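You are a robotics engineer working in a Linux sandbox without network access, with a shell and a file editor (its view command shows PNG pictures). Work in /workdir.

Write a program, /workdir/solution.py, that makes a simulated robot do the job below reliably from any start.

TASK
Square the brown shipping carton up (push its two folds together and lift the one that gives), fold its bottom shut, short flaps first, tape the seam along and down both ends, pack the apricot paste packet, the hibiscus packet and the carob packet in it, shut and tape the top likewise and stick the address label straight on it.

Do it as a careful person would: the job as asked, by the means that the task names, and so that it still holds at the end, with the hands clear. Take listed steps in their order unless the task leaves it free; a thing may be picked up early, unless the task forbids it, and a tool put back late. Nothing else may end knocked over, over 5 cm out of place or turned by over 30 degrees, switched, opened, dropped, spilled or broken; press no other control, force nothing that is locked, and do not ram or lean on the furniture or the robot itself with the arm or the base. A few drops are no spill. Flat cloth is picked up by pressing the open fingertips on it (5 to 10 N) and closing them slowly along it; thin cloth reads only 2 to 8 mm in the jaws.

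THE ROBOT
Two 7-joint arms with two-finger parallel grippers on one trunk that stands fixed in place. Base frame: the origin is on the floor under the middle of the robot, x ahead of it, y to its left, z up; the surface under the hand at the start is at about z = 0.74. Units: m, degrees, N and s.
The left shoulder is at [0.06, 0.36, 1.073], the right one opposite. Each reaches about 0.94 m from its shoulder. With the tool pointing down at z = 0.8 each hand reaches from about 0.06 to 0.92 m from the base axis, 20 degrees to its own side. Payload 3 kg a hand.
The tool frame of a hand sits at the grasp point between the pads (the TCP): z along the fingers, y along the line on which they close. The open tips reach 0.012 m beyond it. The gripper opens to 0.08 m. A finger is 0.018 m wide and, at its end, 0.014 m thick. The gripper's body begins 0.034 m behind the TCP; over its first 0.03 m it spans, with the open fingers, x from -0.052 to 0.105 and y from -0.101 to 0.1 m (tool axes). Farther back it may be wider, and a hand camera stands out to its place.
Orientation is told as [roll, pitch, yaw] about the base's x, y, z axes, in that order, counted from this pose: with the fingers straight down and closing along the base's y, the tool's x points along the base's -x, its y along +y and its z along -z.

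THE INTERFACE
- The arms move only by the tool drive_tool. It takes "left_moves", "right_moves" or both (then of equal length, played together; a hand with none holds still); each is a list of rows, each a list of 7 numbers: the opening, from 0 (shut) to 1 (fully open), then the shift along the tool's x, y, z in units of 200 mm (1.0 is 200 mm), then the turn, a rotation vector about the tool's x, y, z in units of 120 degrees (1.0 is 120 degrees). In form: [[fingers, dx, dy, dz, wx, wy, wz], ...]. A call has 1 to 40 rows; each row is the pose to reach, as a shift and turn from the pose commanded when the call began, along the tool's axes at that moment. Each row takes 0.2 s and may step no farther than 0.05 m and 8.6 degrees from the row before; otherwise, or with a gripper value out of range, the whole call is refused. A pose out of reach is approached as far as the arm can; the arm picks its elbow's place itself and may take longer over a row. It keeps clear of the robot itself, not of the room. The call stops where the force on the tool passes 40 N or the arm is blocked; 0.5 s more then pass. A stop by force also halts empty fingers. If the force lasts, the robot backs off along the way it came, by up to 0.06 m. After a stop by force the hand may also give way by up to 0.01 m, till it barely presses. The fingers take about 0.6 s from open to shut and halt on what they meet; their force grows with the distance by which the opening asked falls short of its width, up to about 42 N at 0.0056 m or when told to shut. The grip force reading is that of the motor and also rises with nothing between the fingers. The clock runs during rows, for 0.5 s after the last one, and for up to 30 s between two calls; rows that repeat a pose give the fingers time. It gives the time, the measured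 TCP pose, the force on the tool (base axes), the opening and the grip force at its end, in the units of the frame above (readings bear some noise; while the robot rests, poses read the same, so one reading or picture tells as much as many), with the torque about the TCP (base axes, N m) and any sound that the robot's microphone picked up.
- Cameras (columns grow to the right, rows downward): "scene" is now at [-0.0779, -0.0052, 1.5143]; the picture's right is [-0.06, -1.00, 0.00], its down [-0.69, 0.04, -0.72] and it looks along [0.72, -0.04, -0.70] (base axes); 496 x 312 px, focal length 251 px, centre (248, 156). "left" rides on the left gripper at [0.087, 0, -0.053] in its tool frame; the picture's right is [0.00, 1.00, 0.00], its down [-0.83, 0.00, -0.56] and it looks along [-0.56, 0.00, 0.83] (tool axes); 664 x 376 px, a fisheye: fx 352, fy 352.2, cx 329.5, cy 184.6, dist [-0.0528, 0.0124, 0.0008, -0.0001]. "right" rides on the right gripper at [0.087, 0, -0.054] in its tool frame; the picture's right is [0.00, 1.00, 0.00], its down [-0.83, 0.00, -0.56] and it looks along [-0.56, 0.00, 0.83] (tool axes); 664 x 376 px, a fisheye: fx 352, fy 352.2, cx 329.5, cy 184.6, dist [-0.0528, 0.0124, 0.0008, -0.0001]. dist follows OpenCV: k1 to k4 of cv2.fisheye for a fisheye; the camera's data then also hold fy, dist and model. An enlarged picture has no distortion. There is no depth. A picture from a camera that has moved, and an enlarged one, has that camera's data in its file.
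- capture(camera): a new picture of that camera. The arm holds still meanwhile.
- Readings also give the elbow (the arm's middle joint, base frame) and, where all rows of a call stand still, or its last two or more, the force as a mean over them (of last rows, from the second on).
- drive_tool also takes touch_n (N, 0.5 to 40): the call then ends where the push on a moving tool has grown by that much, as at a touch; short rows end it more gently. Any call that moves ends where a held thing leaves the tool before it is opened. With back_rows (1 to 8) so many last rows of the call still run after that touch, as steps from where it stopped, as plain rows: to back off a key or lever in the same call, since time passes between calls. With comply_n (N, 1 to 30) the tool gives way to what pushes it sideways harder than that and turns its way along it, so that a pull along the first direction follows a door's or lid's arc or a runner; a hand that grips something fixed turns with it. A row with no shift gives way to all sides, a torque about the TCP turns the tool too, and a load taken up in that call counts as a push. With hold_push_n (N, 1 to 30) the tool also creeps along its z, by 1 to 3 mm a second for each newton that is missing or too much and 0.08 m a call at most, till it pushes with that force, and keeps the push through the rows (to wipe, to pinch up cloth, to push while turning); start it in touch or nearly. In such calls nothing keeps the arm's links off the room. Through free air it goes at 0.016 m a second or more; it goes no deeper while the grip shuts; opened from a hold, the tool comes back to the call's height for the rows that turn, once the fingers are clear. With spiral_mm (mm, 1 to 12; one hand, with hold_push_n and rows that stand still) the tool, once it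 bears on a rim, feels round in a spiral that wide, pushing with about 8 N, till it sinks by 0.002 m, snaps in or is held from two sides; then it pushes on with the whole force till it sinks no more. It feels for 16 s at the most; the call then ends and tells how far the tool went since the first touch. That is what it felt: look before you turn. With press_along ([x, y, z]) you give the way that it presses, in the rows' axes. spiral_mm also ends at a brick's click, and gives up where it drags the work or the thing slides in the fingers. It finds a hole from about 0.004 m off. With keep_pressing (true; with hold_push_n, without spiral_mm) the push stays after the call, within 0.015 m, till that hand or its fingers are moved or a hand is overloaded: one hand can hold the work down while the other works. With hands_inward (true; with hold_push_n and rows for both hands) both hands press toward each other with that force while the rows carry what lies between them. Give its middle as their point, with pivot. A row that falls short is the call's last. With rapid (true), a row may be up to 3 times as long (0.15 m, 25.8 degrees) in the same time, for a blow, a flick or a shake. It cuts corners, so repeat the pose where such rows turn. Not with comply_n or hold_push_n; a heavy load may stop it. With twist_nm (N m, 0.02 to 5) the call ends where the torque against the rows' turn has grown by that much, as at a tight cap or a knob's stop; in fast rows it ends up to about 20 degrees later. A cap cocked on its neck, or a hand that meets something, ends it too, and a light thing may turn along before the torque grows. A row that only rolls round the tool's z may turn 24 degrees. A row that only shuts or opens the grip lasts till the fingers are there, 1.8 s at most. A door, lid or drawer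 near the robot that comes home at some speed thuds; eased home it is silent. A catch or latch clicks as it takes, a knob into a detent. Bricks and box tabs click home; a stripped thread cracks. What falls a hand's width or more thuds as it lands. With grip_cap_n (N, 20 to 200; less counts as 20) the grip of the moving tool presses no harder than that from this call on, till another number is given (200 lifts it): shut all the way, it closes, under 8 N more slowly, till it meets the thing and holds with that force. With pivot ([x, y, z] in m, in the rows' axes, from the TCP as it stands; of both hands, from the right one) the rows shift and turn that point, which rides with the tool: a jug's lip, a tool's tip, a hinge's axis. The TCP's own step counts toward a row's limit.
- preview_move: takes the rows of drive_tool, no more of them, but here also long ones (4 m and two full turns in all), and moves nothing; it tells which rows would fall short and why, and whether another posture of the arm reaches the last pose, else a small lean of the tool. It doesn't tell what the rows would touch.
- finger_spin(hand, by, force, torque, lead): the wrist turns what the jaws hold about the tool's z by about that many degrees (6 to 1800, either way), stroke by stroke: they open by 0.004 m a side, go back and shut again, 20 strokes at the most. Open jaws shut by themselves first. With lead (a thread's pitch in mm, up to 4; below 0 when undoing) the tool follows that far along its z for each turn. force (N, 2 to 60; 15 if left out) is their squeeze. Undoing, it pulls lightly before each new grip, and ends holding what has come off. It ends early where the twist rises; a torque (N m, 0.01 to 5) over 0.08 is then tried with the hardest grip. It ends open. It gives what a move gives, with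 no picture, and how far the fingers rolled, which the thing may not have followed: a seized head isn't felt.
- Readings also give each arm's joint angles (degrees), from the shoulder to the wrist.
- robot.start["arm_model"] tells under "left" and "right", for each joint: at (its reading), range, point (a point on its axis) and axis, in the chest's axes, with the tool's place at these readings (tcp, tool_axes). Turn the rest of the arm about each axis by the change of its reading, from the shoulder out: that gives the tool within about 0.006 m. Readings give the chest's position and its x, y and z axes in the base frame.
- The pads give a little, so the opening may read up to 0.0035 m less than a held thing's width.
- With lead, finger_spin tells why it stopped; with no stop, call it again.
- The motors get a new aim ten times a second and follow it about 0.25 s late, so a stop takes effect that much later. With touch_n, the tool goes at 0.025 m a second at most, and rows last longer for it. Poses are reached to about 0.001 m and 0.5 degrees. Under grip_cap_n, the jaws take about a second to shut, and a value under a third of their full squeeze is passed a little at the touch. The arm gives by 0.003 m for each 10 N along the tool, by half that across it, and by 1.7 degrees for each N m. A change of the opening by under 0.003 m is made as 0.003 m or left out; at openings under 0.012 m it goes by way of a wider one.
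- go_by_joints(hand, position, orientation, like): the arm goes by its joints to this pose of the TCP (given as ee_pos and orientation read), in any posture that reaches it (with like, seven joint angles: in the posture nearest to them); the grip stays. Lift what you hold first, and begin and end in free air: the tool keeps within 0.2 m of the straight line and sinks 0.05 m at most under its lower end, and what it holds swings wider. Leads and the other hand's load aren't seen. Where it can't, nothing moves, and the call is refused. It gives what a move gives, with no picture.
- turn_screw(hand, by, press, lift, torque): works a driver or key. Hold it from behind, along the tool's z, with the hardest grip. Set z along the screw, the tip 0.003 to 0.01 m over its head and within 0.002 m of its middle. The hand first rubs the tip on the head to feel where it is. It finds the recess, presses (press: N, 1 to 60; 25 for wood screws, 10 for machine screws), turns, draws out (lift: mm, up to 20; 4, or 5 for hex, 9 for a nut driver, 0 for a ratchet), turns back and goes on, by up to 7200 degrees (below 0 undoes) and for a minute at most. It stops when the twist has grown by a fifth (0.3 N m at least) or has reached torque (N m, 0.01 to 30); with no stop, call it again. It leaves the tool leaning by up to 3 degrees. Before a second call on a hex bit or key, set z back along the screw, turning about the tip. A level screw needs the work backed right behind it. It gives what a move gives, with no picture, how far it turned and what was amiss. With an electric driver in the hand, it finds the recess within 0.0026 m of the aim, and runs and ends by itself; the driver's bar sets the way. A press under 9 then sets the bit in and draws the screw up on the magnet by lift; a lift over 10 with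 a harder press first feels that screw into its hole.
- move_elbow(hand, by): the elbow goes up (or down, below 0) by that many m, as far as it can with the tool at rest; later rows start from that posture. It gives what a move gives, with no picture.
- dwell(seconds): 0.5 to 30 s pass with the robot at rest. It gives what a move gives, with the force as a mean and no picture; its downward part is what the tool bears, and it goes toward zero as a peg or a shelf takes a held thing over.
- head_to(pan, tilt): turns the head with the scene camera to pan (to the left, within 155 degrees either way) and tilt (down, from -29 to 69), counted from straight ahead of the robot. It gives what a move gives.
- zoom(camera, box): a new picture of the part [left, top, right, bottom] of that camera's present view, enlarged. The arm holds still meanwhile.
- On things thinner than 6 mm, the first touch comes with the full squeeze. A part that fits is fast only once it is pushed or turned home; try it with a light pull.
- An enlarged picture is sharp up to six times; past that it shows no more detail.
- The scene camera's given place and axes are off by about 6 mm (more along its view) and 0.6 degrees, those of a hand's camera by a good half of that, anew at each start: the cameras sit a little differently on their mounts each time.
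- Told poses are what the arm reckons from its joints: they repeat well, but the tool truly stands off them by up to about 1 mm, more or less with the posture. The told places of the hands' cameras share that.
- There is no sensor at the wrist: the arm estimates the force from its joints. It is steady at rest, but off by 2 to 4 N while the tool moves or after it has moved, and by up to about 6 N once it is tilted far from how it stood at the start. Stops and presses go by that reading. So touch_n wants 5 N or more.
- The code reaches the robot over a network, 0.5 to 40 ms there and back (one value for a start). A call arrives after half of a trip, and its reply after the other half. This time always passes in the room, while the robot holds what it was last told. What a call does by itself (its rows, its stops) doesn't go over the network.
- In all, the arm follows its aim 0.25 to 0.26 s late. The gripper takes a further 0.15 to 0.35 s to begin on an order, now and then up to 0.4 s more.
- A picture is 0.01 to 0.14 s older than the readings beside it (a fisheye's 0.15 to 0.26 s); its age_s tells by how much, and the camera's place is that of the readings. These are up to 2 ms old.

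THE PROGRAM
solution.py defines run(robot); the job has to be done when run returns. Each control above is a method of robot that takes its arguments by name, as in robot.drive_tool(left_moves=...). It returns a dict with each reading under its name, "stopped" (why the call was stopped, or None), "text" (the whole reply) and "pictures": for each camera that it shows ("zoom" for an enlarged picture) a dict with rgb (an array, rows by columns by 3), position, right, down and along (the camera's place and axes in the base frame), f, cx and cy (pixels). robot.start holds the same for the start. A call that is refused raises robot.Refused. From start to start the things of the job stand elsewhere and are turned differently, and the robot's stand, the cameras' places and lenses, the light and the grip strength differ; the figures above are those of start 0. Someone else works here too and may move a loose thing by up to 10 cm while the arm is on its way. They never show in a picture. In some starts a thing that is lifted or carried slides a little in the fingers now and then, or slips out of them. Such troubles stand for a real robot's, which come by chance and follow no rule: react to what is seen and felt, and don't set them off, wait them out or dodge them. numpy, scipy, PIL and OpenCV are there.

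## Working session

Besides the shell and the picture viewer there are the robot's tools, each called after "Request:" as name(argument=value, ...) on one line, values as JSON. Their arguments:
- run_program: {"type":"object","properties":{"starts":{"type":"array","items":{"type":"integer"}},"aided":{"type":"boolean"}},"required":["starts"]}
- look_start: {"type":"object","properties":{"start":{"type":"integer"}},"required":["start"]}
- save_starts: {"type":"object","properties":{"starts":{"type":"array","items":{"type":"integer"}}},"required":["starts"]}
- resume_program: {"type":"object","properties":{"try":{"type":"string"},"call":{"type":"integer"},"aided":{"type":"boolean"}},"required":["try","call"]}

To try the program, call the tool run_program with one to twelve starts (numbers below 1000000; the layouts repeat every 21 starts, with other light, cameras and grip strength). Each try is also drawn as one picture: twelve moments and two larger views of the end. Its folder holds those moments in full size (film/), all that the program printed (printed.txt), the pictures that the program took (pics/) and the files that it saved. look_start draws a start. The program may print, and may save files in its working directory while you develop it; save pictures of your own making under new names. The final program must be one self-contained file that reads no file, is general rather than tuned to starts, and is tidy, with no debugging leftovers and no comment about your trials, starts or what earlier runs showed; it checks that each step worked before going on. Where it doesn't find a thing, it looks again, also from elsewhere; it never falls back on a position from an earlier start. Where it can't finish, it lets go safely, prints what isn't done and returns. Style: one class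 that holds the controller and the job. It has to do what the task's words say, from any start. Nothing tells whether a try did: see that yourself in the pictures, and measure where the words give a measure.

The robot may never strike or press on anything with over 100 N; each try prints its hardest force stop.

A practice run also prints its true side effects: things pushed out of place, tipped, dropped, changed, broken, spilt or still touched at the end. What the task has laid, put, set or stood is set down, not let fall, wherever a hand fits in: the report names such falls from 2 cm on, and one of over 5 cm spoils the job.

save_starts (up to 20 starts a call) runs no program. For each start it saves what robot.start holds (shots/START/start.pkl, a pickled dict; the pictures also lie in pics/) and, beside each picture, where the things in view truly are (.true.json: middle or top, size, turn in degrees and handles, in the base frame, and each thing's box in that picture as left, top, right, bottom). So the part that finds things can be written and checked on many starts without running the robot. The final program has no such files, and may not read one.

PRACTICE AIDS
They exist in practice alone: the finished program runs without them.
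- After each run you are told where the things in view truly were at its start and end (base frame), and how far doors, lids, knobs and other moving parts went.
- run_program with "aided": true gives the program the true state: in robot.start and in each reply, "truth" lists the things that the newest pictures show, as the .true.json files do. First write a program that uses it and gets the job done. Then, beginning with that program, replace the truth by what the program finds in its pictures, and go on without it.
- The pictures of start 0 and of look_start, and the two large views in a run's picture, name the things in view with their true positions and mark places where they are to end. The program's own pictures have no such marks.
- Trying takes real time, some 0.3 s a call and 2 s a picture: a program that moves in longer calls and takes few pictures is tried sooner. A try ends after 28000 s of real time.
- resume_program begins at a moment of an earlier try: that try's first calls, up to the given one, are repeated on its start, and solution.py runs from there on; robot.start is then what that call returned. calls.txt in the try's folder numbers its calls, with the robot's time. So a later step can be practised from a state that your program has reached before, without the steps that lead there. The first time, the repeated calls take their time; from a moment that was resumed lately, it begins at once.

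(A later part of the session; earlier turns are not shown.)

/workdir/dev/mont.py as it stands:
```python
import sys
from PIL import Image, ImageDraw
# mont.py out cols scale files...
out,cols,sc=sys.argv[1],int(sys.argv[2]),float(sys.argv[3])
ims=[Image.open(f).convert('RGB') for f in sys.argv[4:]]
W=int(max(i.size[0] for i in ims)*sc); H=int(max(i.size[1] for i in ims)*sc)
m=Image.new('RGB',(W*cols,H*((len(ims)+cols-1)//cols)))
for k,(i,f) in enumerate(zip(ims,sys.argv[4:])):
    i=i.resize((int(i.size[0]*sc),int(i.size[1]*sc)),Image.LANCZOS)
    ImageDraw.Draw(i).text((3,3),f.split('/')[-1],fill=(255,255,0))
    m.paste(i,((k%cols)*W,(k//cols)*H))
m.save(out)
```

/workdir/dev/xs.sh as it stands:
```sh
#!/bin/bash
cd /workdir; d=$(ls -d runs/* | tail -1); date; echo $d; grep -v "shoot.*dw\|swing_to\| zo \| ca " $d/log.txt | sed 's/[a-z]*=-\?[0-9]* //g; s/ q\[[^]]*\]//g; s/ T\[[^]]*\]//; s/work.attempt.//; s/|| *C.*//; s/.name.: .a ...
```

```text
truly, at the start (base frame, m): brown shipping carton middle [0.745, -0.065, 0.742], turned -90.0 degrees; apricot paste packet middle [0.705, 0.365, 0.759], turned 0.0 degrees; brown shipping carton inside top [0.7, -0.065, 0.813], turned -90.0 degrees; hibiscus packet middle [0.705, 0.28, 0.764], turned 0.0 degrees; carob packet middle [0.705, 0.195, 0.762], turned 0.0 degrees; address label middle [0.689, -0.41, 0.815], turned -90.0 degrees; brown shipping carton back bottom flap middle [0.659, -0.205, 0.751], turned to 0.0 degrees (shut 90.0, open 0.0); brown shipping carton back wall middle [0.745, -0.205, 0.751], turned to 178.0 degrees (shut 90.0, open 0.0); label feeder middle [0.715, -0.41, 0.777], turned -90.0 degrees; packet tray middle [0.705, 0.28, 0.746], turned -90.0 degrees; brown shipping carton front bottom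 flap middle [0.659, -0.065, 0.742], turned to 0.0 degrees (shut 90.0, open 0.0); brown shipping carton left bottom flap middle [0.663, -0.03, 0.748], turned to 0.0 degrees (shut 90.0, open 0.0); brown shipping carton back top flap middle [0.831, -0.205, 0.751], turned to 0.0 degrees (shut 90.0, open 0.0); brown shipping carton left wall middle [0.745, -0.03, 0.748], turned to 2.0 degrees (shut 90.0, open 0.0); brown shipping carton front top flap middle [0.831, -0.065, 0.742], turned to 0.0 degrees (shut 90.0, open 0.0); brown shipping carton left top flap middle [0.827, -0.03, 0.748], turned to 0.0 degrees (shut 90.0, open 0.0)
truly, at the end (base frame, m): brown shipping carton middle [0.661, 0.05, 0.792], turned 23.0 degrees; address label middle [0.689, -0.41, 0.815], turned -90.0 degrees; red tape gun middle [0.842, 0.276, 0.857], turned -88.0 degrees; packet tray middle [0.705, 0.28, 0.746], turned -90.0 degrees; brown shipping carton right top flap middle [0.756, 0.012, 0.839], turned to 90.0 degrees (shut 90.0, open 0.0); brown shipping carton front top flap middle [0.675, 0.017, 0.843], turned to 90.3 degrees (shut 90.0, open 0.0); brown shipping carton back top flap middle [0.706, -0.048, 0.843], turned to 90.3 degrees (shut 90.0, open 0.0); brown shipping carton left top flap middle [0.625, -0.043, 0.839], turned to 90.0 degrees (shut 90.0, open 0.0); brown shipping carton back wall middle [0.72, -0.081, 0.792], turned to 91.2 degrees (shut 90.0, open 0.0); brown shipping carton left wall middle [0.593, -0.058, 0.792], turned to 88.8 degrees (shut 90.0, open 0.0)
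truly, parts that move: brown shipping carton back bottom flap turns from 90 (shut) to 0 (open) degrees: 0 at the start, -0.4 to 90.3 on the way, 90 at the end; brown shipping carton back wall turns from 90 (shut) to 0 (open) degrees: 178 at the start, 45 to 178 on the way, 91.2 at the end; brown shipping carton front bottom flap turns from 90 (shut) to 0 (open) degrees: 0 at the start, -2 to 90.3 on the way, 90 at the end; brown shipping carton left bottom flap turns from 90 (shut) to 0 (open) degrees: 0 at the start, 0 to 147.4 on the way, 89.7 at the end; brown shipping carton back top flap turns from 90 (shut) to 0 (open) degrees: 0 at the start, -87.1 to 90.3 on the way, 90.3 at the end; brown shipping carton left wall turns from 90 (shut) to 0 (open) degrees: 2 at the start, 2 to 135 on the way, 88.8 at the end; brown shipping carton front top flap turns from 90 (shut) to 0 (open) degrees: 0 at the start, -86.8 to 90.3 on the way, 90.3 at the end; brown shipping carton left top flap turns from 90 (shut) to 0 (open) degrees: 0 at the start, -87.9 to 135.2 on the way, 90 at the end
Traceback (most recent call last):
  File "solution.py", line 1643, in run
    j.drive(first,99,3)
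    ~~~~~~~^^^^^^^^^^^^
  File "solution.py", line 1638, in drive
    try: s.work(); log('DONE t=%.0f'%s.state['time'])
         ~~~~~~^^
  File "solution.py", line 1529, in work
    while steps and self.attempt(*steps[0]):
                    ~~~~~~~~~~~~^^^^^^^^^^^
  File "solution.py", line 1517, in attempt
    step()
    ~~~~^^
  File "solution.py", line 1631, in f
    try: step()
         ~~~~^^
  File "solution.py", line 1347, in tape
    self.put_back()
    ~~~~~~~~~~~~~^^
  File "solution.py", line 1282, in put_back
    self.approach(lifted, goal, height=1.13)
    ~~~~~~~~~~~~~^^^^^^^^^^^^^^^^^^^^^^^^^^^
  File "solution.py", line 778, in approach
    self.move(way[0])
    ~~~~~~~~~^^^^^^^^
  File "solution.py", line 670, in move
    self.state = self.robot.drive_tool(
                 ~~~~~~~~~~~~~~~~~~~~~^
  File "solution.py", line 1584, in f
    if (n=='red tape gun' and np.linalg.norm(d)<0.12) or (n.endswith('packet') and np.linalg.norm(d)<0.04): line+=' HELD '+n[:5]+fmt(d,1000)+'g%.0f'%o['left_grip_force']+' tilt%s/%.0f'%(t['tilt'],math.degrees(math.acos((Rh@GUN_AXES.T)[2,2])))
                                                                                                                                                                                                                 ~~~~~~~~~^^^^^^^^^^^^^^^^^^^^^^
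ValueError: math domain error

start 20: the program ran to its end; ended at 1052 s after 521 calls; force stops 0; side effects: none; picture: runs/090_start20/film.png
truly, at the start (base frame, m): brown shipping carton middle [0.745, -0.065, 0.742], turned -90.0 degrees; apricot paste packet middle [0.705, 0.365, 0.759], turned 0.0 degrees; brown shipping carton inside top [0.7, -0.065, 0.813], turned -90.0 degrees; hibiscus packet middle [0.705, 0.28, 0.764], turned 0.0 degrees; carob packet middle [0.705, 0.195, 0.762], turned 0.0 degrees; address label middle [0.689, -0.41, 0.815], turned -90.0 degrees; brown shipping carton back bottom flap middle [0.659, -0.205, 0.751], turned to 0.0 degrees (shut 90.0, open 0.0); packet tray middle [0.705, 0.28, 0.746], turned -90.0 degrees; brown shipping carton back wall middle [0.745, -0.205, 0.751], turned to 178.0 degrees (shut 90.0, open 0.0); brown shipping carton front bottom flap middle [0.659, -0.065, 0.742], turned to 0.0 degrees (shut 90.0, open 0.0); brown shipping carton left bottom flap middle [0.663, -0.03, 0.748], turned to 0.0 degrees (shut 90.0, open 0.0); label feeder middle [0.715, -0.41, 0.777], turned -90.0 degrees; brown shipping carton back top flap middle [0.831, -0.205, 0.751], turned to 0.0 degrees (shut 90.0, open 0.0); brown shipping carton left wall middle [0.745, -0.03, 0.748], turned to 2.0 degrees (shut 90.0, open 0.0); red tape gun middle [0.895, 0.29, 0.769], turned -90.0 degrees; brown shipping carton front top flap middle [0.831, -0.065, 0.742], turned to 0.0 degrees (shut 90.0, open 0.0)
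truly, at the end (base frame, m): brown shipping carton middle [0.659, 0.059, 0.792], turned 24.0 degrees; address label middle [0.703, -0.029, 0.845], turned -68.0 degrees; packet tray middle [0.705, 0.28, 0.746], turned -90.0 degrees
truly, parts that move: brown shipping carton back bottom flap turns from 90 (shut) to 0 (open) degrees: 0 at the start, -3.8 to 90.3 on the way, 90 at the end; brown shipping carton back wall turns from 90 (shut) to 0 (open) degrees: 178 at the start, 45 to 178 on the way, 91.6 at the end; brown shipping carton front bottom flap turns from 90 (shut) to 0 (open) degrees: 0 at the start, 0 to 90.4 on the way, 90 at the end; brown shipping carton left bottom flap turns from 90 (shut) to 0 (open) degrees: 0 at the start, 0 to 141.6 on the way, 89.7 at the end; brown shipping carton back top flap turns from 90 (shut) to 0 (open) degrees: 0 at the start, -86.5 to 90.3 on the way, 90.3 at the end; brown shipping carton left wall turns from 90 (shut) to 0 (open) degrees: 2 at the start, 2 to 135 on the way, 88.4 at the end; brown shipping carton front top flap turns from 90 (shut) to 0 (open) degrees: 0 at the start, -87.2 to 90.3 on the way, 90.2 at the end; brown shipping carton left top flap turns from 90 (shut) to 0 (open) degrees: 0 at the start, -88.6 to 132.7 on the way, 90 at the end
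The carton is packed, taped and labelled.

start 2: the program crashed; ended at 653 s after 314 calls; force stops 0; side effects: parcel gun is still touched; picture: runs/090_start2/film.png
truly, at the start (base frame, m): brown shipping carton middle [0.753, 0.003, 0.742], turned -89.0 degrees; apricot paste packet middle [0.663, 0.355, 0.759], turned 5.0 degrees; brown shipping carton inside top [0.708, 0.002, 0.813], turned -89.0 degrees; hibiscus packet middle [0.67, 0.27, 0.764], turned 5.0 degrees; carob packet middle [0.677, 0.185, 0.762], turned 5.0 degrees; address label middle [0.703, -0.332, 0.815], turned -114.0 degrees; packet tray middle [0.67, 0.27, 0.746], turned -85.0 degrees; brown shipping carton back bottom flap middle [0.669, -0.138, 0.751], turned to 0.0 degrees (shut 90.0, open 0.0); label feeder middle [0.727, -0.342, 0.777], turned -114.0 degrees; brown shipping carton back wall middle [0.755, -0.137, 0.751], turned to 178.0 degrees (shut 90.0, open 0.0); brown shipping carton front bottom flap middle [0.666, 0.002, 0.742], turned to 0.0 degrees (shut 90.0, open 0.0); brown shipping carton left bottom flap middle [0.67, 0.037, 0.748], turned to 0.0 degrees (shut 90.0, open 0.0); red tape gun middle [0.871, 0.351, 0.769], turned -93.0 degrees; brown shipping carton left wall middle [0.752, 0.038, 0.748], turned to 2.0 degrees (shut 90.0, open 0.0); brown shipping carton back top flap middle [0.841, -0.135, 0.751], turned to 0.0 degrees (shut 90.0, open 0.0); brown shipping carton left top flap middle [0.834, 0.04, 0.748], turned to 0.0 degrees (shut 90.0, open 0.0)
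truly, at the end (base frame, m): brown shipping carton middle [0.659, 0.059, 0.861], turned -155.0 degrees; apricot paste packet middle [0.663, 0.355, 0.759], turned 5.0 degrees; brown shipping carton inside top [0.69, -0.005, 0.906], turned -155.0 degrees; hibiscus packet middle [0.67, 0.27, 0.764], turned 5.0 degrees; carob packet middle [0.677, 0.185, 0.762], turned 5.0 degrees; address label middle [0.703, -0.332, 0.815], turned -114.0 degrees; red tape gun middle [0.854, 0.328, 0.859], turned -90.0 degrees; packet tray middle [0.67, 0.27, 0.746], turned -85.0 degrees; brown shipping carton left bottom flap middle [0.75, 0.025, 0.908], turned to 90.0 degrees (shut 90.0, open 0.0); brown shipping carton front top flap middle [0.659, 0.059, 0.775], turned to 0.7 degrees (shut 90.0, open 0.0); brown shipping carton front bottom flap middle [0.674, 0.027, 0.912], turned to 90.3 degrees (shut 90.0, open 0.0); brown shipping carton back bottom flap middle [0.699, -0.041, 0.912], turned to 90.3 degrees (shut 90.0, open 0.0); large halva tin middle [1.275, 0.41, 0.785], turned -90.0 degrees; brown shipping carton back wall middle [0.714, -0.073, 0.861], turned to 92.8 degrees (shut 90.0, open 0.0)
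truly, parts that move: brown shipping carton back bottom flap turns from 90 (shut) to 0 (open) degrees: 0 at the start, -0.6 to 90.3 on the way, 90.3 at the end; brown shipping carton back wall turns from 90 (shut) to 0 (open) degrees: 178 at the start, 45 to 178 on the way, 92.8 at the end; brown shipping carton front bottom flap turns from 90 (shut) to 0 (open) degrees: 0 at the start, -1.2 to 90.4 on the way, 90.3 at the end; brown shipping carton left bottom flap turns from 90 (shut) to 0 (open) degrees: 0 at the start, 0 to 148 on the way, 90 at the end; brown shipping carton left wall turns from 90 (shut) to 0 (open) degrees: 2 at the start, 2 to 135 on the way, 87.2 at the end; brown shipping carton back top flap turns from 90 (shut) to 0 (open) degrees: 0 at the start, -0.2 to 2.2 on the way, 0.6 at the end; brown shipping carton left top flap turns from 90 (shut) to 0 (open) degrees: 0 at the start, 0 to 0 on the way, -0 at the end; brown shipping carton right bottom flap turns from 90 (shut) to 0 (open) degrees: -0 at the start, -0 to 146.6 on the way, 90 at the end
Could not tape the bottom: the tape did not stick to the far end
Traceback (most recent call last):
  File "solution.py", line 1643, in run
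    j.drive(first,99,3)
    ~~~~~~~^^^^^^^^^^^^
  File "solution.py", line 1638, in drive
    try: s.work(); log('DONE t=%.0f'%s.state['time'])
         ~~~~~~^^
  File "solution.py", line 1529, in work
    while steps and self.attempt(*steps[0]):
                    ~~~~~~~~~~~~^^^^^^^^^^^
  File "solution.py", line 1517, in attempt
    step()
    ~~~~^^
  File "solution.py", line 1631, in f
    try: step()
         ~~~~^^
  File "solution.py", line 1347, in tape
    self.put_back()
    ~~~~~~~~~~~~~^^
  File "solution.py", line 1282, in put_back
    self.approach(lifted, goal, height=1.13)
    ~~~~~~~~~~~~~^^^^^^^^^^^^^^^^^^^^^^^^^^^
  File "solution.py", line 778, in approach
    self.move(way[0])
    ~~~~~~~~~^^^^^^^^
  File "solution.py", line 670, in move
    self.state = self.robot.drive_tool(
                 ~~~~~~~~~~~~~~~~~~~~~^
  File "solution.py", line 1584, in f
    if (n=='red tape gun' and np.linalg.norm(d)<0.12) or (n.endswith('packet') and np.linalg.norm(d)<0.04): line+=' HELD '+n[:5]+fmt(d,1000)+'g%.0f'%o['left_grip_force']+' tilt%s/%.0f'%(t['tilt'],math.degrees(math.acos((Rh@GUN_AXES.T)[2,2])))
                                                                                                                                                                                                                 ~~~~~~~~~^^^^^^^^^^^^^^^^^^^^^^
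ValueError: math domain error

start 3: the program ran to its end; ended at 1073 s after 539 calls; force stops 0; side effects: none; picture: runs/090_start3/film.png
truly, at the start (base frame, m): brown shipping carton middle [0.747, -0.038, 0.742], turned -97.0 degrees; apricot paste packet middle [0.717, 0.369, 0.759], turned -6.0 degrees; brown shipping carton inside top [0.702, -0.032, 0.813], turned -97.0 degrees; hibiscus packet middle [0.708, 0.285, 0.764], turned -6.0 degrees; carob packet middle [0.698, 0.2, 0.762], turned -6.0 degrees; address label middle [0.69, -0.425, 0.815], turned -66.0 degrees; brown shipping carton back bottom flap middle [0.643, -0.166, 0.751], turned to 0.0 degrees (shut 90.0, open 0.0); brown shipping carton right bottom flap middle [0.643, -0.201, 0.744], turned to -0.0 degrees (shut 90.0, open 0.0); packet tray middle [0.708, 0.285, 0.746], turned -96.0 degrees; brown shipping carton front bottom flap middle [0.661, -0.027, 0.742], turned to 0.0 degrees (shut 90.0, open 0.0); brown shipping carton back wall middle [0.729, -0.176, 0.751], turned to 178.0 degrees (shut 90.0, open 0.0); brown shipping carton left bottom flap middle [0.669, 0.007, 0.748], turned to 0.0 degrees (shut 90.0, open 0.0); brown shipping carton left wall middle [0.751, -0.003, 0.748], turned to 2.0 degrees (shut 90.0, open 0.0); brown shipping carton back top flap middle [0.815, -0.187, 0.751], turned to 0.0 degrees (shut 90.0, open 0.0); label feeder middle [0.714, -0.415, 0.777], turned -66.0 degrees; brown shipping carton front top flap middle [0.832, -0.048, 0.742], turned to 0.0 degrees (shut 90.0, open 0.0)
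truly, at the end (base frame, m): brown shipping carton middle [0.658, 0.06, 0.792], turned 24.0 degrees; address label middle [0.701, -0.028, 0.845], turned -69.0 degrees; packet tray middle [0.708, 0.285, 0.746], turned -96.0 degrees
truly, parts that move: brown shipping carton back bottom flap turns from 90 (shut) to 0 (open) degrees: 0 at the start, -0.6 to 90.3 on the way, 90 at the end; brown shipping carton right bottom flap turns from 90 (shut) to 0 (open) degrees: -0 at the start, -0 to 147.2 on the way, 89.7 at the end; brown shipping carton front bottom flap turns from 90 (shut) to 0 (open) degrees: 0 at the start, -2.1 to 90.4 on the way, 90 at the end; brown shipping carton back wall turns from 90 (shut) to 0 (open) degrees: 178 at the start, 45 to 178 on the way, 91.5 at the end; brown shipping carton left bottom flap turns from 90 (shut) to 0 (open) degrees: 0 at the start, 0 to 145.1 on the way, 89.7 at the end; brown shipping carton left wall turns from 90 (shut) to 0 (open) degrees: 2 at the start, 2 to 135 on the way, 88.5 at the end; brown shipping carton back top flap turns from 90 (shut) to 0 (open) degrees: 0 at the start, -88.3 to 90.3 on the way, 90.3 at the end; brown shipping carton front top flap turns from 90 (shut) to 0 (open) degrees: 0 at the start, -86.9 to 90.3 on the way, 90.3 at the end
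Could not tape the bottom: stopped in row 7 (left hand): the held thing left the tool; the commanded pose is now the measured one
The carton is packed, taped and labelled.

start 6: the program ran to its end; ended at 1101 s after 523 calls; force stops 0; side effects: none; picture: runs/090_start6/film.png
truly, at the start (base frame, m): brown shipping carton middle [0.686, -0.011, 0.742], turned -95.0 degrees; apricot paste packet middle [0.667, 0.342, 0.759], turned 5.0 degrees; brown shipping carton inside top [0.642, -0.006, 0.813], turned -95.0 degrees; hibiscus packet middle [0.675, 0.258, 0.764], turned 5.0 degrees; carob packet middle [0.682, 0.173, 0.762], turned 5.0 degrees; address label middle [0.622, -0.378, 0.815], turned -99.0 degrees; brown shipping carton back bottom flap middle [0.587, -0.142, 0.751], turned to 0.0 degrees (shut 90.0, open 0.0); packet tray middle [0.675, 0.258, 0.746], turned -85.0 degrees; brown shipping carton back wall middle [0.673, -0.15, 0.751], turned to 178.0 degrees (shut 90.0, open 0.0); brown shipping carton front bottom flap middle [0.6, -0.002, 0.742], turned to 0.0 degrees (shut 90.0, open 0.0); label feeder middle [0.648, -0.382, 0.777], turned -99.0 degrees; brown shipping carton left bottom flap middle [0.608, 0.032, 0.748], turned to 0.0 degrees (shut 90.0, open 0.0); brown shipping carton back top flap middle [0.759, -0.158, 0.751], turned to 0.0 degrees (shut 90.0, open 0.0); brown shipping carton left wall middle [0.69, 0.024, 0.748], turned to 2.0 degrees (shut 90.0, open 0.0); brown shipping carton front top flap middle [0.772, -0.019, 0.742], turned to 0.0 degrees (shut 90.0, open 0.0); brown shipping carton left top flap middle [0.772, 0.016, 0.748], turned to 0.0 degrees (shut 90.0, open 0.0)
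truly, at the end (base frame, m): brown shipping carton middle [0.654, 0.032, 0.792], turned 23.0 degrees; address label middle [0.695, -0.056, 0.845], turned -69.0 degrees; label feeder middle [0.649, -0.382, 0.777], turned -99.0 degrees; packet tray middle [0.675, 0.258, 0.746], turned -85.0 degrees
truly, parts that move: brown shipping carton back bottom flap turns from 90 (shut) to 0 (open) degrees: 0 at the start, -0.7 to 90.4 on the way, 90 at the end; brown shipping carton back wall turns from 90 (shut) to 0 (open) degrees: 178 at the start, 45 to 178 on the way, 90.9 at the end; brown shipping carton front bottom flap turns from 90 (shut) to 0 (open) degrees: 0 at the start, 0 to 90.4 on the way, 90 at the end; brown shipping carton left bottom flap turns from 90 (shut) to 0 (open) degrees: 0 at the start, 0 to 150.5 on the way, 89.7 at the end; brown shipping carton back top flap turns from 90 (shut) to 0 (open) degrees: 0 at the start, -88 to 90.3 on the way, 90.2 at the end; brown shipping carton left wall turns from 90 (shut) to 0 (open) degrees: 2 at the start, 2 to 135 on the way, 89.1 at the end; brown shipping carton front top flap turns from 90 (shut) to 0 (open) degrees: 0 at the start, -88.4 to 90.3 on the way, 90.2 at the end; brown shipping carton left top flap turns from 90 (shut) to 0 (open) degrees: 0 at the start, -88.5 to 135.4 on the way, 89.9 at the end
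The carton is packed, taped and labelled.

start 7: the program ran to its end; ended at 1092 s after 531 calls; force stops 0; side effects: none; picture: runs/090_start7/film.png
truly, at the start (base frame, m): brown shipping carton middle [0.732, -0.013, 0.742], turned -94.0 degrees; apricot paste packet middle [0.681, 0.27, 0.759], turned -172.0 degrees; brown shipping carton inside top [0.687, -0.01, 0.813], turned -94.0 degrees; hibiscus packet middle [0.669, 0.355, 0.764], turned -172.0 degrees; carob packet middle [0.657, 0.439, 0.762], turned -172.0 degrees; address label middle [0.648, -0.387, 0.815], turned -105.0 degrees; brown shipping carton back bottom flap middle [0.636, -0.147, 0.751], turned to 0.0 degrees (shut 90.0, open 0.0); brown shipping carton back wall middle [0.722, -0.153, 0.751], turned to 178.0 degrees (shut 90.0, open 0.0); brown shipping carton back top flap middle [0.808, -0.158, 0.751], turned to 0.0 degrees (shut 90.0, open 0.0); brown shipping carton front bottom flap middle [0.646, -0.007, 0.742], turned to 0.0 degrees (shut 90.0, open 0.0); brown shipping carton left bottom flap middle [0.652, 0.028, 0.748], turned to 0.0 degrees (shut 90.0, open 0.0); brown shipping carton left wall middle [0.734, 0.022, 0.748], turned to 2.0 degrees (shut 90.0, open 0.0); label feeder middle [0.674, -0.393, 0.777], turned -105.0 degrees; brown shipping carton front top flap middle [0.818, -0.019, 0.742], turned to 0.0 degrees (shut 90.0, open 0.0); brown shipping carton left top flap middle [0.816, 0.016, 0.748], turned to 0.0 degrees (shut 90.0, open 0.0); packet tray middle [0.669, 0.355, 0.746], turned 98.0 degrees
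truly, at the end (base frame, m): brown shipping carton middle [0.724, -0.074, 0.792], turned -153.0 degrees; address label middle [0.701, -0.038, 0.845], turned -65.0 degrees; label feeder middle [0.674, -0.393, 0.777], turned -105.0 degrees; packet tray middle [0.669, 0.355, 0.746], turned 98.0 degrees
truly, parts that move: brown shipping carton back bottom flap turns from 90 (shut) to 0 (open) degrees: 0 at the start, -0.8 to 90.3 on the way, 90 at the end; brown shipping carton back wall turns from 90 (shut) to 0 (open) degrees: 178 at the start, 45 to 178 on the way, 90.9 at the end; brown shipping carton back top flap turns from 90 (shut) to 0 (open) degrees: 0 at the start, -89.3 to 90.4 on the way, 90.3 at the end; brown shipping carton front bottom flap turns from 90 (shut) to 0 (open) degrees: 0 at the start, -0.9 to 90.3 on the way, 90 at the end; brown shipping carton left bottom flap turns from 90 (shut) to 0 (open) degrees: 0 at the start, 0 to 145.5 on the way, 89.7 at the end; brown shipping carton left wall turns from 90 (shut) to 0 (open) degrees: 2 at the start, 2 to 135 on the way, 89.1 at the end; brown shipping carton front top flap turns from 90 (shut) to 0 (open) degrees: 0 at the start, -88.2 to 90.3 on the way, 90.3 at the end; brown shipping carton left top flap turns from 90 (shut) to 0 (open) degrees: 0 at the start, -88.9 to 130.8 on the way, 90 at the end
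The carton is packed, taped and labelled.

start 13: the program ran to its end; ended at 1094 s after 527 calls; force stops 0; side effects: none; picture: runs/090_start13/film.png
truly, at the start (base frame, m): brown shipping carton middle [0.745, -0.015, 0.742], turned -90.0 degrees; apricot paste packet middle [0.729, 0.381, 0.759], turned -22.0 degrees; brown shipping carton inside top [0.7, -0.015, 0.813], turned -90.0 degrees; hibiscus packet middle [0.697, 0.302, 0.764], turned -22.0 degrees; carob packet middle [0.665, 0.223, 0.762], turned -22.0 degrees; address label middle [0.689, -0.36, 0.815], turned -90.0 degrees; brown shipping carton back bottom flap middle [0.659, -0.155, 0.751], turned to 0.0 degrees (shut 90.0, open 0.0); label feeder middle [0.715, -0.36, 0.777], turned -90.0 degrees; packet tray middle [0.697, 0.302, 0.746], turned -112.0 degrees; brown shipping carton back wall middle [0.745, -0.155, 0.751], turned to 178.0 degrees (shut 90.0, open 0.0); brown shipping carton front bottom flap middle [0.659, -0.015, 0.742], turned to 0.0 degrees (shut 90.0, open 0.0); brown shipping carton left bottom flap middle [0.663, 0.02, 0.748], turned to 0.0 degrees (shut 90.0, open 0.0); brown shipping carton back top flap middle [0.831, -0.155, 0.751], turned to 0.0 degrees (shut 90.0, open 0.0); brown shipping carton left wall middle [0.745, 0.02, 0.748], turned to 2.0 degrees (shut 90.0, open 0.0)
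truly, at the end (base frame, m): brown shipping carton middle [0.655, 0.054, 0.792], turned 25.0 degrees; address label middle [0.692, -0.028, 0.845], turned -67.0 degrees; label feeder middle [0.715, -0.36, 0.777], turned -90.0 degrees
truly, parts that move: brown shipping carton back bottom flap turns from 90 (shut) to 0 (open) degrees: 0 at the start, 0 to 90.4 on the way, 90 at the end; brown shipping carton back wall turns from 90 (shut) to 0 (open) degrees: 178 at the start, 45 to 178 on the way, 91.6 at the end; brown shipping carton front bottom flap turns from 90 (shut) to 0 (open) degrees: 0 at the start, -3.5 to 90.3 on the way, 90 at the end; brown shipping carton left bottom flap turns from 90 (shut) to 0 (open) degrees: 0 at the start, 0 to 149.1 on the way, 89.7 at the end; brown shipping carton back top flap turns from 90 (shut) to 0 (open) degrees: 0 at the start, -87.3 to 90.3 on the way, 90.3 at the end; brown shipping carton left wall turns from 90 (shut) to 0 (open) degrees: 2 at the start, 2 to 135 on the way, 88.4 at the end; brown shipping carton right bottom flap turns from 90 (shut) to 0 (open) degrees: -0 at the start, -0 to 145.7 on the way, 89.7 at the end; brown shipping carton front top flap turns from 90 (shut) to 0 (open) degrees: 0 at the start, -85.9 to 90.3 on the way, 90.3 at the end
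The carton is packed, taped and labelled.
```

```bash
cd /workdir; sed -i 's/math.acos((Rh@GUN_AXES.T)\[2,2\])/math.acos(min(1,(Rh@GUN_AXES.T)[2,2]))/' dev/dbg.py; for s in 1 4 16 14 18 19 2 3; do echo == $s; grep -h -E "FAILED|SAG|PLAN|REFUSED" runs/090_start$s/log.txt | cut -c1-170 | sed 's/_run_module_as_main._run_code.//' | tr '\n' ';' | sed 's/   //g' ; echo; done; cat dev/lg.sh
```

```text
== 1
PLAN bench_cost [603 321 88] [1.4 0.1 0.1 0.4 2.2];PLAN berth_cost [669 301 82] [0.8 0.0 0.0 0.1 0.0 0.8];PLAN dock_cost [518 387 3] [4.6 2.1 0.8 2.5 0.5 0.5 0.4];PLAN squaring_cost [624 314 -92] [2.6 0.6 0.6 1.9];SAG 8.4;SAG 5.4;SAG 0.2;FAILED 7 RuntimeError('the tape did not catch') | run_tape:1403 < tape:1344 < f:1631;SAG -1.6;SAG 7.3;SAG 13.2;FAILED 7 RuntimeError('the tape gun has slid in the jaws') | check_gun:1277 < tape:1343 < f:1631;SAG 9.9;SAG 4.6;SAG 1.9;FAILED 7 RuntimeError('stopped in row 21 (left hand): the arm was blocked; the commanded pose is now the measured one') | move:680 < run_tape:1399 < tape:1344 < f:1631;
== 4
PLAN bench_cost [632 303 90] [0.6 0.1 0.1 1.3 1.9];PLAN berth_cost [645 313 90] [0.2 0.0 0.0 0.1 0.1 0.9];PLAN dock_cost [522 391 6] [3.9 3.1 1.4 3.1 0.6 0.4 1.0];PLAN squaring_cost [633 302 -91] [1.4 1.0 0.5 1.7];SAG -0.5;SAG 5.8;SAG 11.9;FAILED 7 RuntimeError('the tape gun has slid in the jaws') | check_gun:1277 < tape:1343 < f:1631;SAG -0.7;SAG 2.3;SAG 9.4;FAILED 7 RuntimeError('the tape did not catch') | run_tape:1403 < tape:1344 < f:1631;SAG 5.6;SAG 6.8;SAG 4.5;FAILED 7 RuntimeError('the tape did not catch') | run_tape:1403 < tape:1344 < f:1631;
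== 16
PLAN bench_cost [585 354 87] [1.1 0.1 0.1 0.5 2.5];PLAN berth_cost [632 355 81] [0.6 0.0 0.0 0.1 0.1 0.9];PLAN dock_cost [529 385 11] [6.8 3.4 1.9 5.2 0.8 0.2 0.5];PLAN squaring_cost [636 328 -129] [1.0 0.1 0.2 3.0];FAILED 4 RuntimeError('stopped in row 7 (left hand): the arm was blocked; the commanded pose is now the measured one') | move:680 < approach:778 < tumble:1158 < stand_up:;SAG 1.0;SAG 10.3;SAG 13.0;FAILED 7 RuntimeError('the tape gun has slid in the jaws') | check_gun:1277 < tape:1343 < f:1631;SAG 5.0;SAG 5.5;SAG 16.9;FAILED 7 RuntimeError('the tape did not catch') | run_tape:1403 < tape:1344 < f:1631;BACKOFF FAILED RuntimeError('the left hand fell short of its goal');BACKOFF FAILED RuntimeError('the left hand fell short of its goal');FAILED 7 RuntimeError('the left hand fell short of its goal') | move:680 < rise:744 < park:784 < see_box:1019 < tape:1333 < f:1631;
== 14
PLAN bench_cost [680 47 91] [0.0 0.0 0.0 0.1 0.0];PLAN berth_cost [680 47 91] [0.0 0.0 0.0 0.0 0.0 0.5];PLAN dock_cost [689 -3 26] [0.1 1.0 0.1 1.4 0.1 0.4 0.3];PLAN squaring_cost [726 34 -78] [0.2 0.0 0.1 0.1];SAG 3.1;SAG 2.7;SAG 7.5;FAILED 7 RuntimeError('the tape did not stick to the far end') | run_tape:1425 < tape:1344 < f:1631;SAG 4.0;SAG 4.1;SAG 5.6;FAILED 7 RuntimeError('the tape does not hold the flaps down') | tape:1351 < f:1631;SAG 1.9;SAG 3.5;SAG 4.3;FAILED 7 RuntimeError('the tape did not stick to the far end') | run_tape:1425 < tape:1344 < f:1631;
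== 18
PLAN bench_cost [669 5 92] [0.0 0.0 0.0 0.1 0.2];PLAN berth_cost [729 -50 92] [0.8 0.0 0.0 0.0 0.0 0.2];PLAN dock_cost [688 -1 26] [0.0 1.1 0.1 1.4 0.1 0.4 0.3];PLAN squaring_cost [775 -24 -83] [0.8 0.0 0.2 0.0];FAILED 6 RuntimeError('the carton did not come along') | bring:1196 < fold_long_flaps:1235 < f:1631;FAILED 6 RuntimeError('the carton does not have the shape that it should') | see_carton:1005 < see_carton:1603 < measure_box:1015 < see_box:1020 < bring:1195 < fold_long_;FAILED 6 RuntimeError('the carton does not have the shape that it should') | see_carton:1005 < see_carton:1603 < measure_box:1015 < see_box:1020 < bring:1179 < fold_long_;
== 19
PLAN bench_cost [674 -87 92] [0.0 0.0 0.0 0.1 0.5];PLAN berth_cost [682 -110 92] [0.3 0.0 0.0 0.0 0.0 0.2];PLAN dock_cost [687 -6 26] [0.1 1.0 0.1 1.4 0.1 0.4 0.3];PLAN squaring_cost [719 -80 -104] [0.8 0.0 0.3 0.2];SAG 0.8;SAG -4.2;SAG -1.1;SAG 0.1;SAG 0.9;SAG -0.1;
== 2
PLAN bench_cost [671 -25 102] [0.6 0.0 0.0 1.8 1.7];PLAN berth_cost [659 -120 76] [1.6 0.1 0.0 0.0 0.1 0.2];PLAN dock_cost [689 -3 26] [0.1 1.0 0.1 1.4 0.1 0.4 1.4];PLAN squaring_cost [816 -48 -83] [0.7 0.0 3.3 5.5];SAG 4.1;SAG 4.4;SAG 15.5;FAILED 7 RuntimeError('the tape did not stick to the far end') | run_tape:1425 < tape:1344 < f:1631;SAG 2.8;SAG 5.1;SAG 2.8;
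== 3
PLAN bench_cost [668 -90 87] [0.1 0.0 0.0 0.1 0.1];PLAN berth_cost [673 -104 87] [0.2 0.0 0.0 0.0 0.0 0.2];PLAN dock_cost [685 -3 25] [0.1 1.1 0.1 1.4 0.1 0.4 0.3];PLAN squaring_cost [706 -79 -104] [0.5 0.0 0.4 0.1];SAG 0.2;FAILED 7 RuntimeError('stopped in row 7 (left hand): the held thing left the tool; the commanded pose is now the measured one') | move:680 < tape:1336 < f:1631;SAG 2.3;SAG 4.0;SAG 1.8;SAG 1.5;SAG 3.5;SAG 3.1;
#!/bin/bash
# lg.sh run from to : calls from..to without pictures and free moves (A=1 all), joint angles with Q=1, torques with T=1, flaps with P=1
awk -v a=$2 -v b=${3:-9999} '/^#/{n=substr($1,2)+0} n>=a && n<=b' /workdir/runs/$1/log.txt | grep -v " dw ||.*shoot\|shoot.* dw\| ca ||\| zo ||" | if [ -z "$A" ]; then grep -v "^#.*\(swing_to\|rise\) "; else cat; fi | sed 's/see_carton.see_carton/see/; s/^\(\S*\) t[0-9]* \(work.\)\?attempt\./\1 /; s/back_off.back_off/BACK/; s/ dr |//; s/[lrfb]bf=90 //g; s/[lr]w=8[789] //g; s/ t90//; s/; the commanded pose is now the measured one//; s/ (the readings are from after the stop)//; s/, approached as far as the arm can//' | if [ -z "$Q" ]; then sed 's/ q\[[^]]*\]//g'; else cat; fi | if [ -z "$T" ]; then sed 's/ T\[[^]]*\]//g'; else cat; fi | if [ -z "$P" ]; then sed 's/[a-z]*=-\?[0-9]* //g'; else cat; fi | cut -c1-${W:-200}
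```

```bash
cd /workdir; n=$(grep -m1 "STEP 7" runs/090_start4/log.txt | sed 's/.*call \([0-9]*\).*/\1/'); echo $n; Q=1 T=1 W=230 dev/lg.sh 090_start4 $((n+50)) $((n+112)) | sed 's/_run_module_as_main._run_code.//; s/attempt.//' | grep -v -E "SEE|SPOT|approach|park| R\[" | cut -c1-215
```

```text
133
#189 tape.take L[430 849 811] F[-0 1 1] T[0.03 0.00 -0.02] o55.8 q[-25 35 -24 120 45 16 -140] || C[513 467 861] y-171
#190 tape.take L[447 825 776] F[1 1 -1] T[0.11 0.13 -0.02] o32.6 q[-25 39 -20 120 50 12 -141] || C[513 467 861] y-171
#191 tape.take L[446 826 779] F[-1 0 5] T[-0.14 0.09 -0.15] o23.1 q[-24 39 -21 120 49 12 -140] || C[513 467 861] y-171 HELD red t[-30 17 6]g24 tilt10/15
   SAG -0.7
#194 tape L[403 795 866] F[0 -1 -4] T[0.46 0.20 -0.13] o21.9 q[-4 27 -45 127 25 35 -122] || C[513 467 861] y-171 HELD red t[-30 17 6]g25 tilt0/0
   SAG 2.3
   SAG 9.4
#214 tape.run_tape L[260 359 991] F[2 1 -2] T[0.28 1.20 0.20] o24.0 q[-58 -5 5 166 46 109 -22] || C[511 468 861] y-170 HELD red t[-27 21 10]g25 tilt99/90
   NOTE 214 ['the left upper arm leant on something, up to 11 N']
#215 tape.run_tape.tape_wall.roll L[273 361 990] F[-2 -2 -6] T[0.34 0.64 0.31] o22.1 q[-57 -4 6 164 48 108 -23] || C[511 468 861] y-170 HELD red t[-29 18 10]g25 tilt98/90
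   NOTE 215 ['the left upper arm leant on something, up to 5 N']
#216 tape.run_tape.tape_wall.roll L[275 361 990] F[-6 -2 -7] T[0.08 1.09 0.26] o22.1 q[-57 -4 6 164 48 108 -22] || C[511 468 861] y-170 HELD red t[-30 17 10]g25 tilt98/90
#217 tape.run_tape.tape_wall.roll L[276 361 991] F[-8 -3 -6] T[0.05 1.21 0.29] o22.1 q[-57 -4 6 164 48 108 -21] || C[511 468 861] y-170 HELD red t[-30 18 10]g25 tilt98/90
#218 tape.run_tape.tape_wall.roll L[277 361 990] F[-8 -4 -6] T[-0.03 1.33 0.21] o22.1 q[-57 -4 6 164 49 108 -21] || C[511 468 861] y-170 HELD red t[-29 18 10]g25 tilt98/90
#219 tape.run_tape.tape_wall.roll L[277 361 991] F[-7 -4 -6] T[0.03 1.25 0.13] o22.3 q[-57 -4 6 164 49 108 -21] || C[511 468 861] y-170 HELD red t[-30 18 10]g25 tilt98/90
#220 tape.run_tape.tape_wall.roll L[278 361 991] F[-6 -4 -6] T[0.11 1.23 -0.04] o23.3 q[-57 -4 6 164 49 108 -24] || C[511 468 861] y-170 HELD red t[-30 20 10]g25 tilt97/90
#221 tape.run_tape.tape_wall.roll L[277 361 991] F[-7 -4 -7] T[0.24 1.42 0.14] o24.1 q[-56 -4 6 164 49 108 -27] || C[512 468 861] y-170 HELD red t[-29 21 10]g25 tilt97/90
#222 tape.run_tape.tape_wall.roll L[277 361 990] F[-8 -2 -7] T[0.11 1.34 0.10] o25.3 q[-56 -4 6 163 48 108 -30] || C[512 468 861] y-170 HELD red t[-28 23 10]g25 tilt97/90
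#223 tape.run_tape.tape_wall.roll L[277 361 991] F[-8 -4 -6] T[0.32 1.47 0.17] o26.4 q[-56 -4 6 163 48 108 -32] || C[512 467 861] y-170 HELD red t[-27 24 10]g25 tilt97/90
#224 tape.run_tape.tape_wall.roll L[279 362 1025] F[-3 -3 -5] T[0.50 0.73 0.15] o23.0 q[-60 -11 9 164 50 113 -18] || C[512 468 861] y-170 HELD red t[-30 19 10]g25 tilt97/90
#225 tape.run_tape L[257 358 1000] F[6 -1 -1] T[0.42 1.29 0.04] o24.7 q[-61 -8 7 166 46 110 -22] || C[512 468 861] y-170 HELD red t[-28 22 10]g26 tilt98/90
   NOTE 225 ['the left upper arm leant on something, up to 6 N']
FAILED 7 RuntimeError('the tape did not catch') | run_tape:1403 < tape:1344 < f:1631
#226 BACK.wait dw || C[512 468 861] y-170 HELD red t[-27 22 10]g25 tilt98/90
   NOTE 226 ['the left upper arm leant on something, up to 5 N']
   NOTE 227 ['the left upper arm leant on something, up to 5 N']
   NOTE 228 ['the left upper arm leant on something, up to 5 N']
   NOTE 229 ['the left upper arm leant on something, up to 6 N']
   NOTE 230 ['the left upper arm leant on something, up to 6 N']
   NOTE 231 ['the left upper arm leant on something, up to 6 N']
   NOTE 232 ['the left upper arm leant on something, up to 6 N']
   NOTE 233 ['the left upper arm leant on something, up to 8 N']
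#239 BACK.put_back L[440 838 779] F[-0 2 2] T[-0.47 0.05 0.07] o21.9 q[-26 39 -22 118 38 17 -134] || C[510 469 861] y-169 HELD red t[-33 18 5]g25 tilt10/10
#240 BACK.put_back L[439 838 779] F[1 1 -1] T[0.03 0.21 0.06] o63.8 q[-26 39 -22 118 38 17 -134] || C[510 469 861] y-169
#241 BACK.put_back L[432 824 856] F[0 1 -1] T[0.24 0.07 -0.11] o63.8 q[-17 28 -32 125 32 23 -129] || C[510 469 861] y-169
#242 BACK L[432 824 857] F[-0 1 -0] T[0.26 0.03 -0.10] o63.8 q[-17 28 -32 125 31 23 -129] || C[510 469 861] y-169
#243 BACK L[428 819 886] F[0 2 -0] T[0.19 0.15 -0.13] o63.8 q[-13 24 -36 126 27 25 -126] || C[510 469 861] y-169
STEP 7 tape the bottom at call 245 t=542
```

```bash
cd /workdir; ls runs/090_start4/film | tr '\n' ' '; python3 dev/mont.py tmp/m.png 3 0.7 $(ls runs/090_start4/film/*.png | tail -3)
```

```text
00_0s.png 01_24s.png 02_90s.png 03_119s.png 04_149s.png 05_195s.png 06_230s.png 07_296s.png 08_352s.png 09_438s.png 10_513s.png 11_611s.png 
```

View /workdir/tmp/m.png

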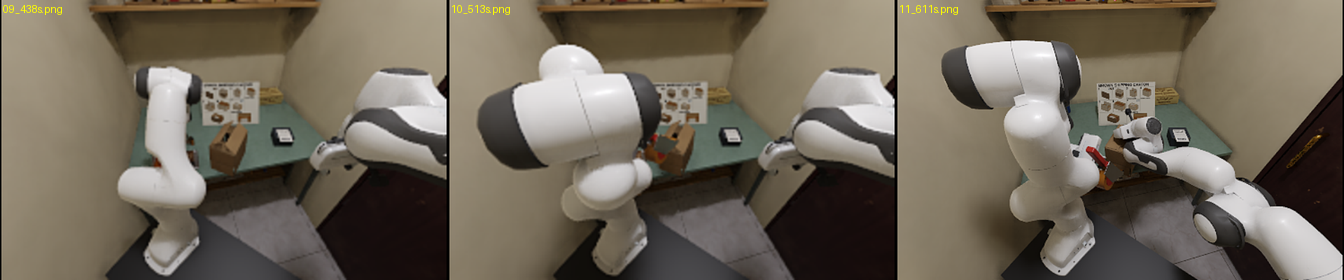

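```bash
cd /workdir; sed -n 60,180p src/a_geo.py; cat dev/t50.py | head -30
```

```text
def axes(z, x):
    """Tool axes with the fingers along z and the camera towards x."""
    z = unit(z)
    x = unit(x - z * (x @ z))
    return np.column_stack([x, np.cross(z, x), z])


def leaning(d, deg, camera=1):
    """Fingers down and leaning towards d, side by side across d; camera on the side of d or opposite."""
    return axes(d * sin(deg) - Z * cos(deg), camera * (d * cos(deg) + Z * sin(deg)))


def placing(point, R, tool_point):
    """The pose with axes R that brings a point of the tool to a point of the room."""
    return np.asarray(point, float) - R @ np.asarray(tool_point, float), R


def beads(a, b, count, radius):
    """Spheres on a line, as rows of x, y, z, radius."""
    return vec(*a, radius) + np.arange(count)[:, None] / (count - 1) * vec(*np.subtract(b, a), 0)


PALM = np.vstack([beads((0, -0.077, -0.06), (0, 0.077, -0.06), 5, 0.03), beads((0, 0, -0.11), (0, 0, -0.25), 4, 0.05),
                  beads((0.04, 0, -0.07), (0.087, 0, -0.055), 2, 0.022), (-0.04, 0, -0.057, 0.02)])


def fingers(jaws):
    return np.array([(0, side * (0.04 * jaws + y), z, radius) for side in (-1, 1)
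                     for y, z, radius in ((0.007, 0.002, 0.011), (0.013, -0.014, 0.013), (0.019, -0.03, 0.016))])


def links(q):
    """Axes of the left arm's upper arm, forearm and its bowed end, and the places of its elbow and wrist."""
    upper = turn(Z, -q[0]) @ turn(Y, q[1]) @ turn(Z, -q[2])
    lower = upper @ turn(Y, q[3])
    elbow = SHOULDER["left"] + upper @ vec(0.0825, 0, 0.316)
    return upper, lower, lower @ turn(Z, -q[4]), elbow, elbow + lower @ vec(-0.0825, 0, 0.384)


def forward(hand, q):
    """The tool pose at the given joint angles."""
    bow, wrist = links(q)[2::2]
    flange, mirror = bow @ turn(Y, q[5]), MIRROR[hand]
    return (wrist + flange @ vec(-0.088, 0, 0.207)) * mirror, mirror[:, None] * (flange @ turn(Z, -q[6])) * mirror


def postures(hand, p, R):
    """All joint solutions of a tool pose, sampled along the last joint: angles, elbow tilts, elbows, wrists, forearm ends."""
    mirror = MIRROR[hand]
    p, R, shoulder = p * mirror, mirror[:, None] * R * mirror, SHOULDER["left"]
    q7 = np.radians(np.tile(np.arange(JOINT_LOW[6] + 2, JOINT_HIGH[6], 3.0), 2))
    branch = np.repeat([1.0, -1.0], len(q7) // 2)
    x6, z6 = np.outer(np.cos(q7), R[:, 0]) + np.outer(np.sin(q7), R[:, 1]), R[:, 2]
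    d = p - 0.207 * z6 + 0.088 * x6 - shoulder
    upper, lower = math.hypot(0.316, 0.0825), math.hypot(0.384, 0.0825)
    crank = math.atan2(0.0825, 0.316)
    with np.errstate(invalid="ignore", divide="ignore"):
        q4 = np.arccos(((d * d).sum(1) - upper ** 2 - lower ** 2) / (2 * upper * lower))
        q4 += crank + math.atan2(0.0825, 0.384)
        dx, dz = upper * np.sin(crank - q4) - 0.0825, upper * np.cos(crank - q4) + 0.384
        along, side = d @ z6, (d * x6).sum(1)
        q6 = branch * np.arccos(dz / np.hypot(along, side)) - np.arctan2(side, along)
        c6, s6, c4, s4 = (f(a)[:, None] for a in (q6, q4) for f in (np.cos, np.sin))
        z4, x5 = c6 * z6 - s6 * x6, c6 * x6 + s6 * z6
        x4 = (d - dz[:, None] * z4) / dx[:, None]
        y4 = np.cross(z4, x4)
        q5 = np.arctan2(-(x5 * y4).sum(1), (x5 * x4).sum(1))
        z3, x3 = c4 * z4 - s4 * x4, c4 * x4 + s4 * z4
        sign = np.where(y4[:, 1] * z3[:, 0] - y4[:, 0] * z3[:, 1] < 0, -1.0, 1.0)
        q2, q1 = sign * np.arccos(z3[:, 2]), np.arctan2(-sign * z3[:, 1], sign * z3[:, 0])
        y2 = np.column_stack([np.sin(q1), np.cos(q1), 0 * q1])
        q3 = np.arctan2(-(x3 * y2).sum(1), (x3 * np.cross(y2, z3)).sum(1))
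        q = np.degrees(np.column_stack([q1, q2, q3, q4, q5, q6, q7]))
        q[:, 5] = wrap(q[:, 5] - 73) + 73
        ok = ((q > JOINT_LOW) & (q < JOINT_HIGH)).all(1)
        elbow = shoulder + 0.316 * z3 + 0.0825 * x3
        level = np.cross(Z, d)
        tilt = np.degrees(np.arccos(np.clip((y4 * level).sum(1) / np.linalg.norm(level, axis=1), -1, 1)))
    wrist = (d + shoulder)[ok]
    return q[ok], tilt[ok], elbow[ok] * mirror, wrist * mirror, (wrist - 0.08 * np.cross(z6, x6[ok])) * mirror


def strains(q, tilt):
    """How awkward postures are: elbow swung out, joints near their ends, arm stretched, wrist straight or folded right back."""
    room = np.minimum(q - JOINT_LOW, JOINT_HIGH - q)
    return ((tilt / 45) ** 2 + np.clip(1 - room / vec(20, 20, 20, 25, 20, 20, 25), 0, 1) ** 2 @ vec(2, 2, 2, 7, 2, 2, 2)
            + np.clip(1 - q[:, 5] / 25, 0, 2) ** 2 + (np.maximum(q[:, 5] - 135, 0) / 8) ** 2 + (q[:, 0] / 150) ** 2 + (q[:, 2] / 90) ** 2)


def spheres(hand, q, jaws):
    """The arm and its hand at the given joint angles, as rows of x, y, z, radius."""
    upper, lower, bow, elbow, wrist = links(q)
    inner = -bow[:, 1]
    arm = np.vstack([beads(SHOULDER["left"], elbow, 4, 0.07), beads(elbow - 0.06 * upper[:, 1], elbow + 0.06 * upper[:, 1], 2, 0.057),
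                     beads(elbow, wrist - 0.24 * lower[:, 2], 3, 0.06), beads(wrist, wrist + 0.08 * inner, 2, 0.052),
                     beads(wrist - 0.18 * lower[:, 2] + 0.05 * inner, wrist - 0.05 * lower[:, 2] + 0.09 * inner, 3, 0.037)])
    return np.vstack([arm * (*MIRROR[hand], 1), carried(np.vstack([PALM, fingers(jaws)]), *forward(hand, q))])


def carried(balls, p, R):
    return np.column_stack([p + balls[:, :3] @ R.T, balls[:, 3]])


def gap(a, b):
    return (np.linalg.norm(a[:, None, :3] - b[:, :3], axis=2) - a[:, 3:] - b[:, 3]).min()


def clash(a, b):
    """How far the spheres of two arms come inside the room that the robot keeps free round their links."""
    a, b = (np.column_stack([balls[:, :3], balls[:, 3] + 0.018 * (balls[:, 3] > 0.035)]) for balls in (a, b))
    return (min(0, gap(a, b)) / 0.01) ** 2


def clearances(balls, blocks):
    """The least distance of spheres from each block: rows of x, y, yaw, middle and half sizes, as for block()."""
    dx, dy, up = balls[:, :1] - blocks[:, 0], balls[:, 1:2] - blocks[:, 1], balls[:, 2:3] - TABLE + 0 * blocks[:, 0]
    c, s = np.cos(np.radians(blocks[:, 2])), np.sin(np.radians(blocks[:, 2]))
    outside = abs(np.dstack([c * dx + s * dy, c * dy - s * dx, up]) - blocks[:, 3:6]) - blocks[:, 6:]
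    return (np.linalg.norm(np.maximum(outside, 0), axis=2) + np.minimum(outside.max(2), 0) - balls[:, 3:]).min(0)
exec(open('/workdir/dev/t21.py').read().split('\nif __name__')[0])
def canvas(j,S=420):
    front,ahead=frame(*j.table); side=left_of(ahead)
    im=np.full((int(0.75*S),int(1.25*S),3),255,np.uint8)
    def px(p): p=flat(p)-front; return (int((0.625-p@side)*S),int((0.55-p@ahead)*S))
    def poly(c,col,w=1): cv2.polylines(im,[np.array([px(p) for p in c])],True,col,w,cv2.LINE_AA)
    def rect(place,half,col,mid=(0,0),w=1): poly(block(*place,(*mid,0),(*half,0))[[0,2,6,4]],col,w)
    rect(j.table,(0.23,0.625),(0,120,0),(0.23,0))
    for n,p in j.places.items():
        for b in BULK.get(n,()): rect(p,b[3:5],(0,0,200) if n!='label' else (60,60,60),b[:2])
    for h in HANDS: cv2.circle(im,px(SHOULDER[h]),int(0.8*S),(220,220,220),1)
    def arrow(place,col): c,u=frame(*place); cv2.arrowedLine(im,px(c),px(c+0.06*u),col,1,cv2.LINE_AA)
    return im,rect,arrow
if __name__=='__main__':
    ims=[]
    for s in range(21):
        j=setup(s); im,rect,arrow=canvas(j,340); rect(j.places['carton'],(HALF_FLAT,HALF_TUBE),(0,100,160)); arrow(j.places['carton'],(0,100,160)); cv2.putText(im,str(s),(5,20),0,0.6,(0,0,0),2); ims.append(im)
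    ims+=[ims[0]*0]*3
    cv2.imwrite('/workdir/tmp/lay.png',np.vstack([np.hstack(ims[k:k+4]) for k in range(0,24,4)]))
```

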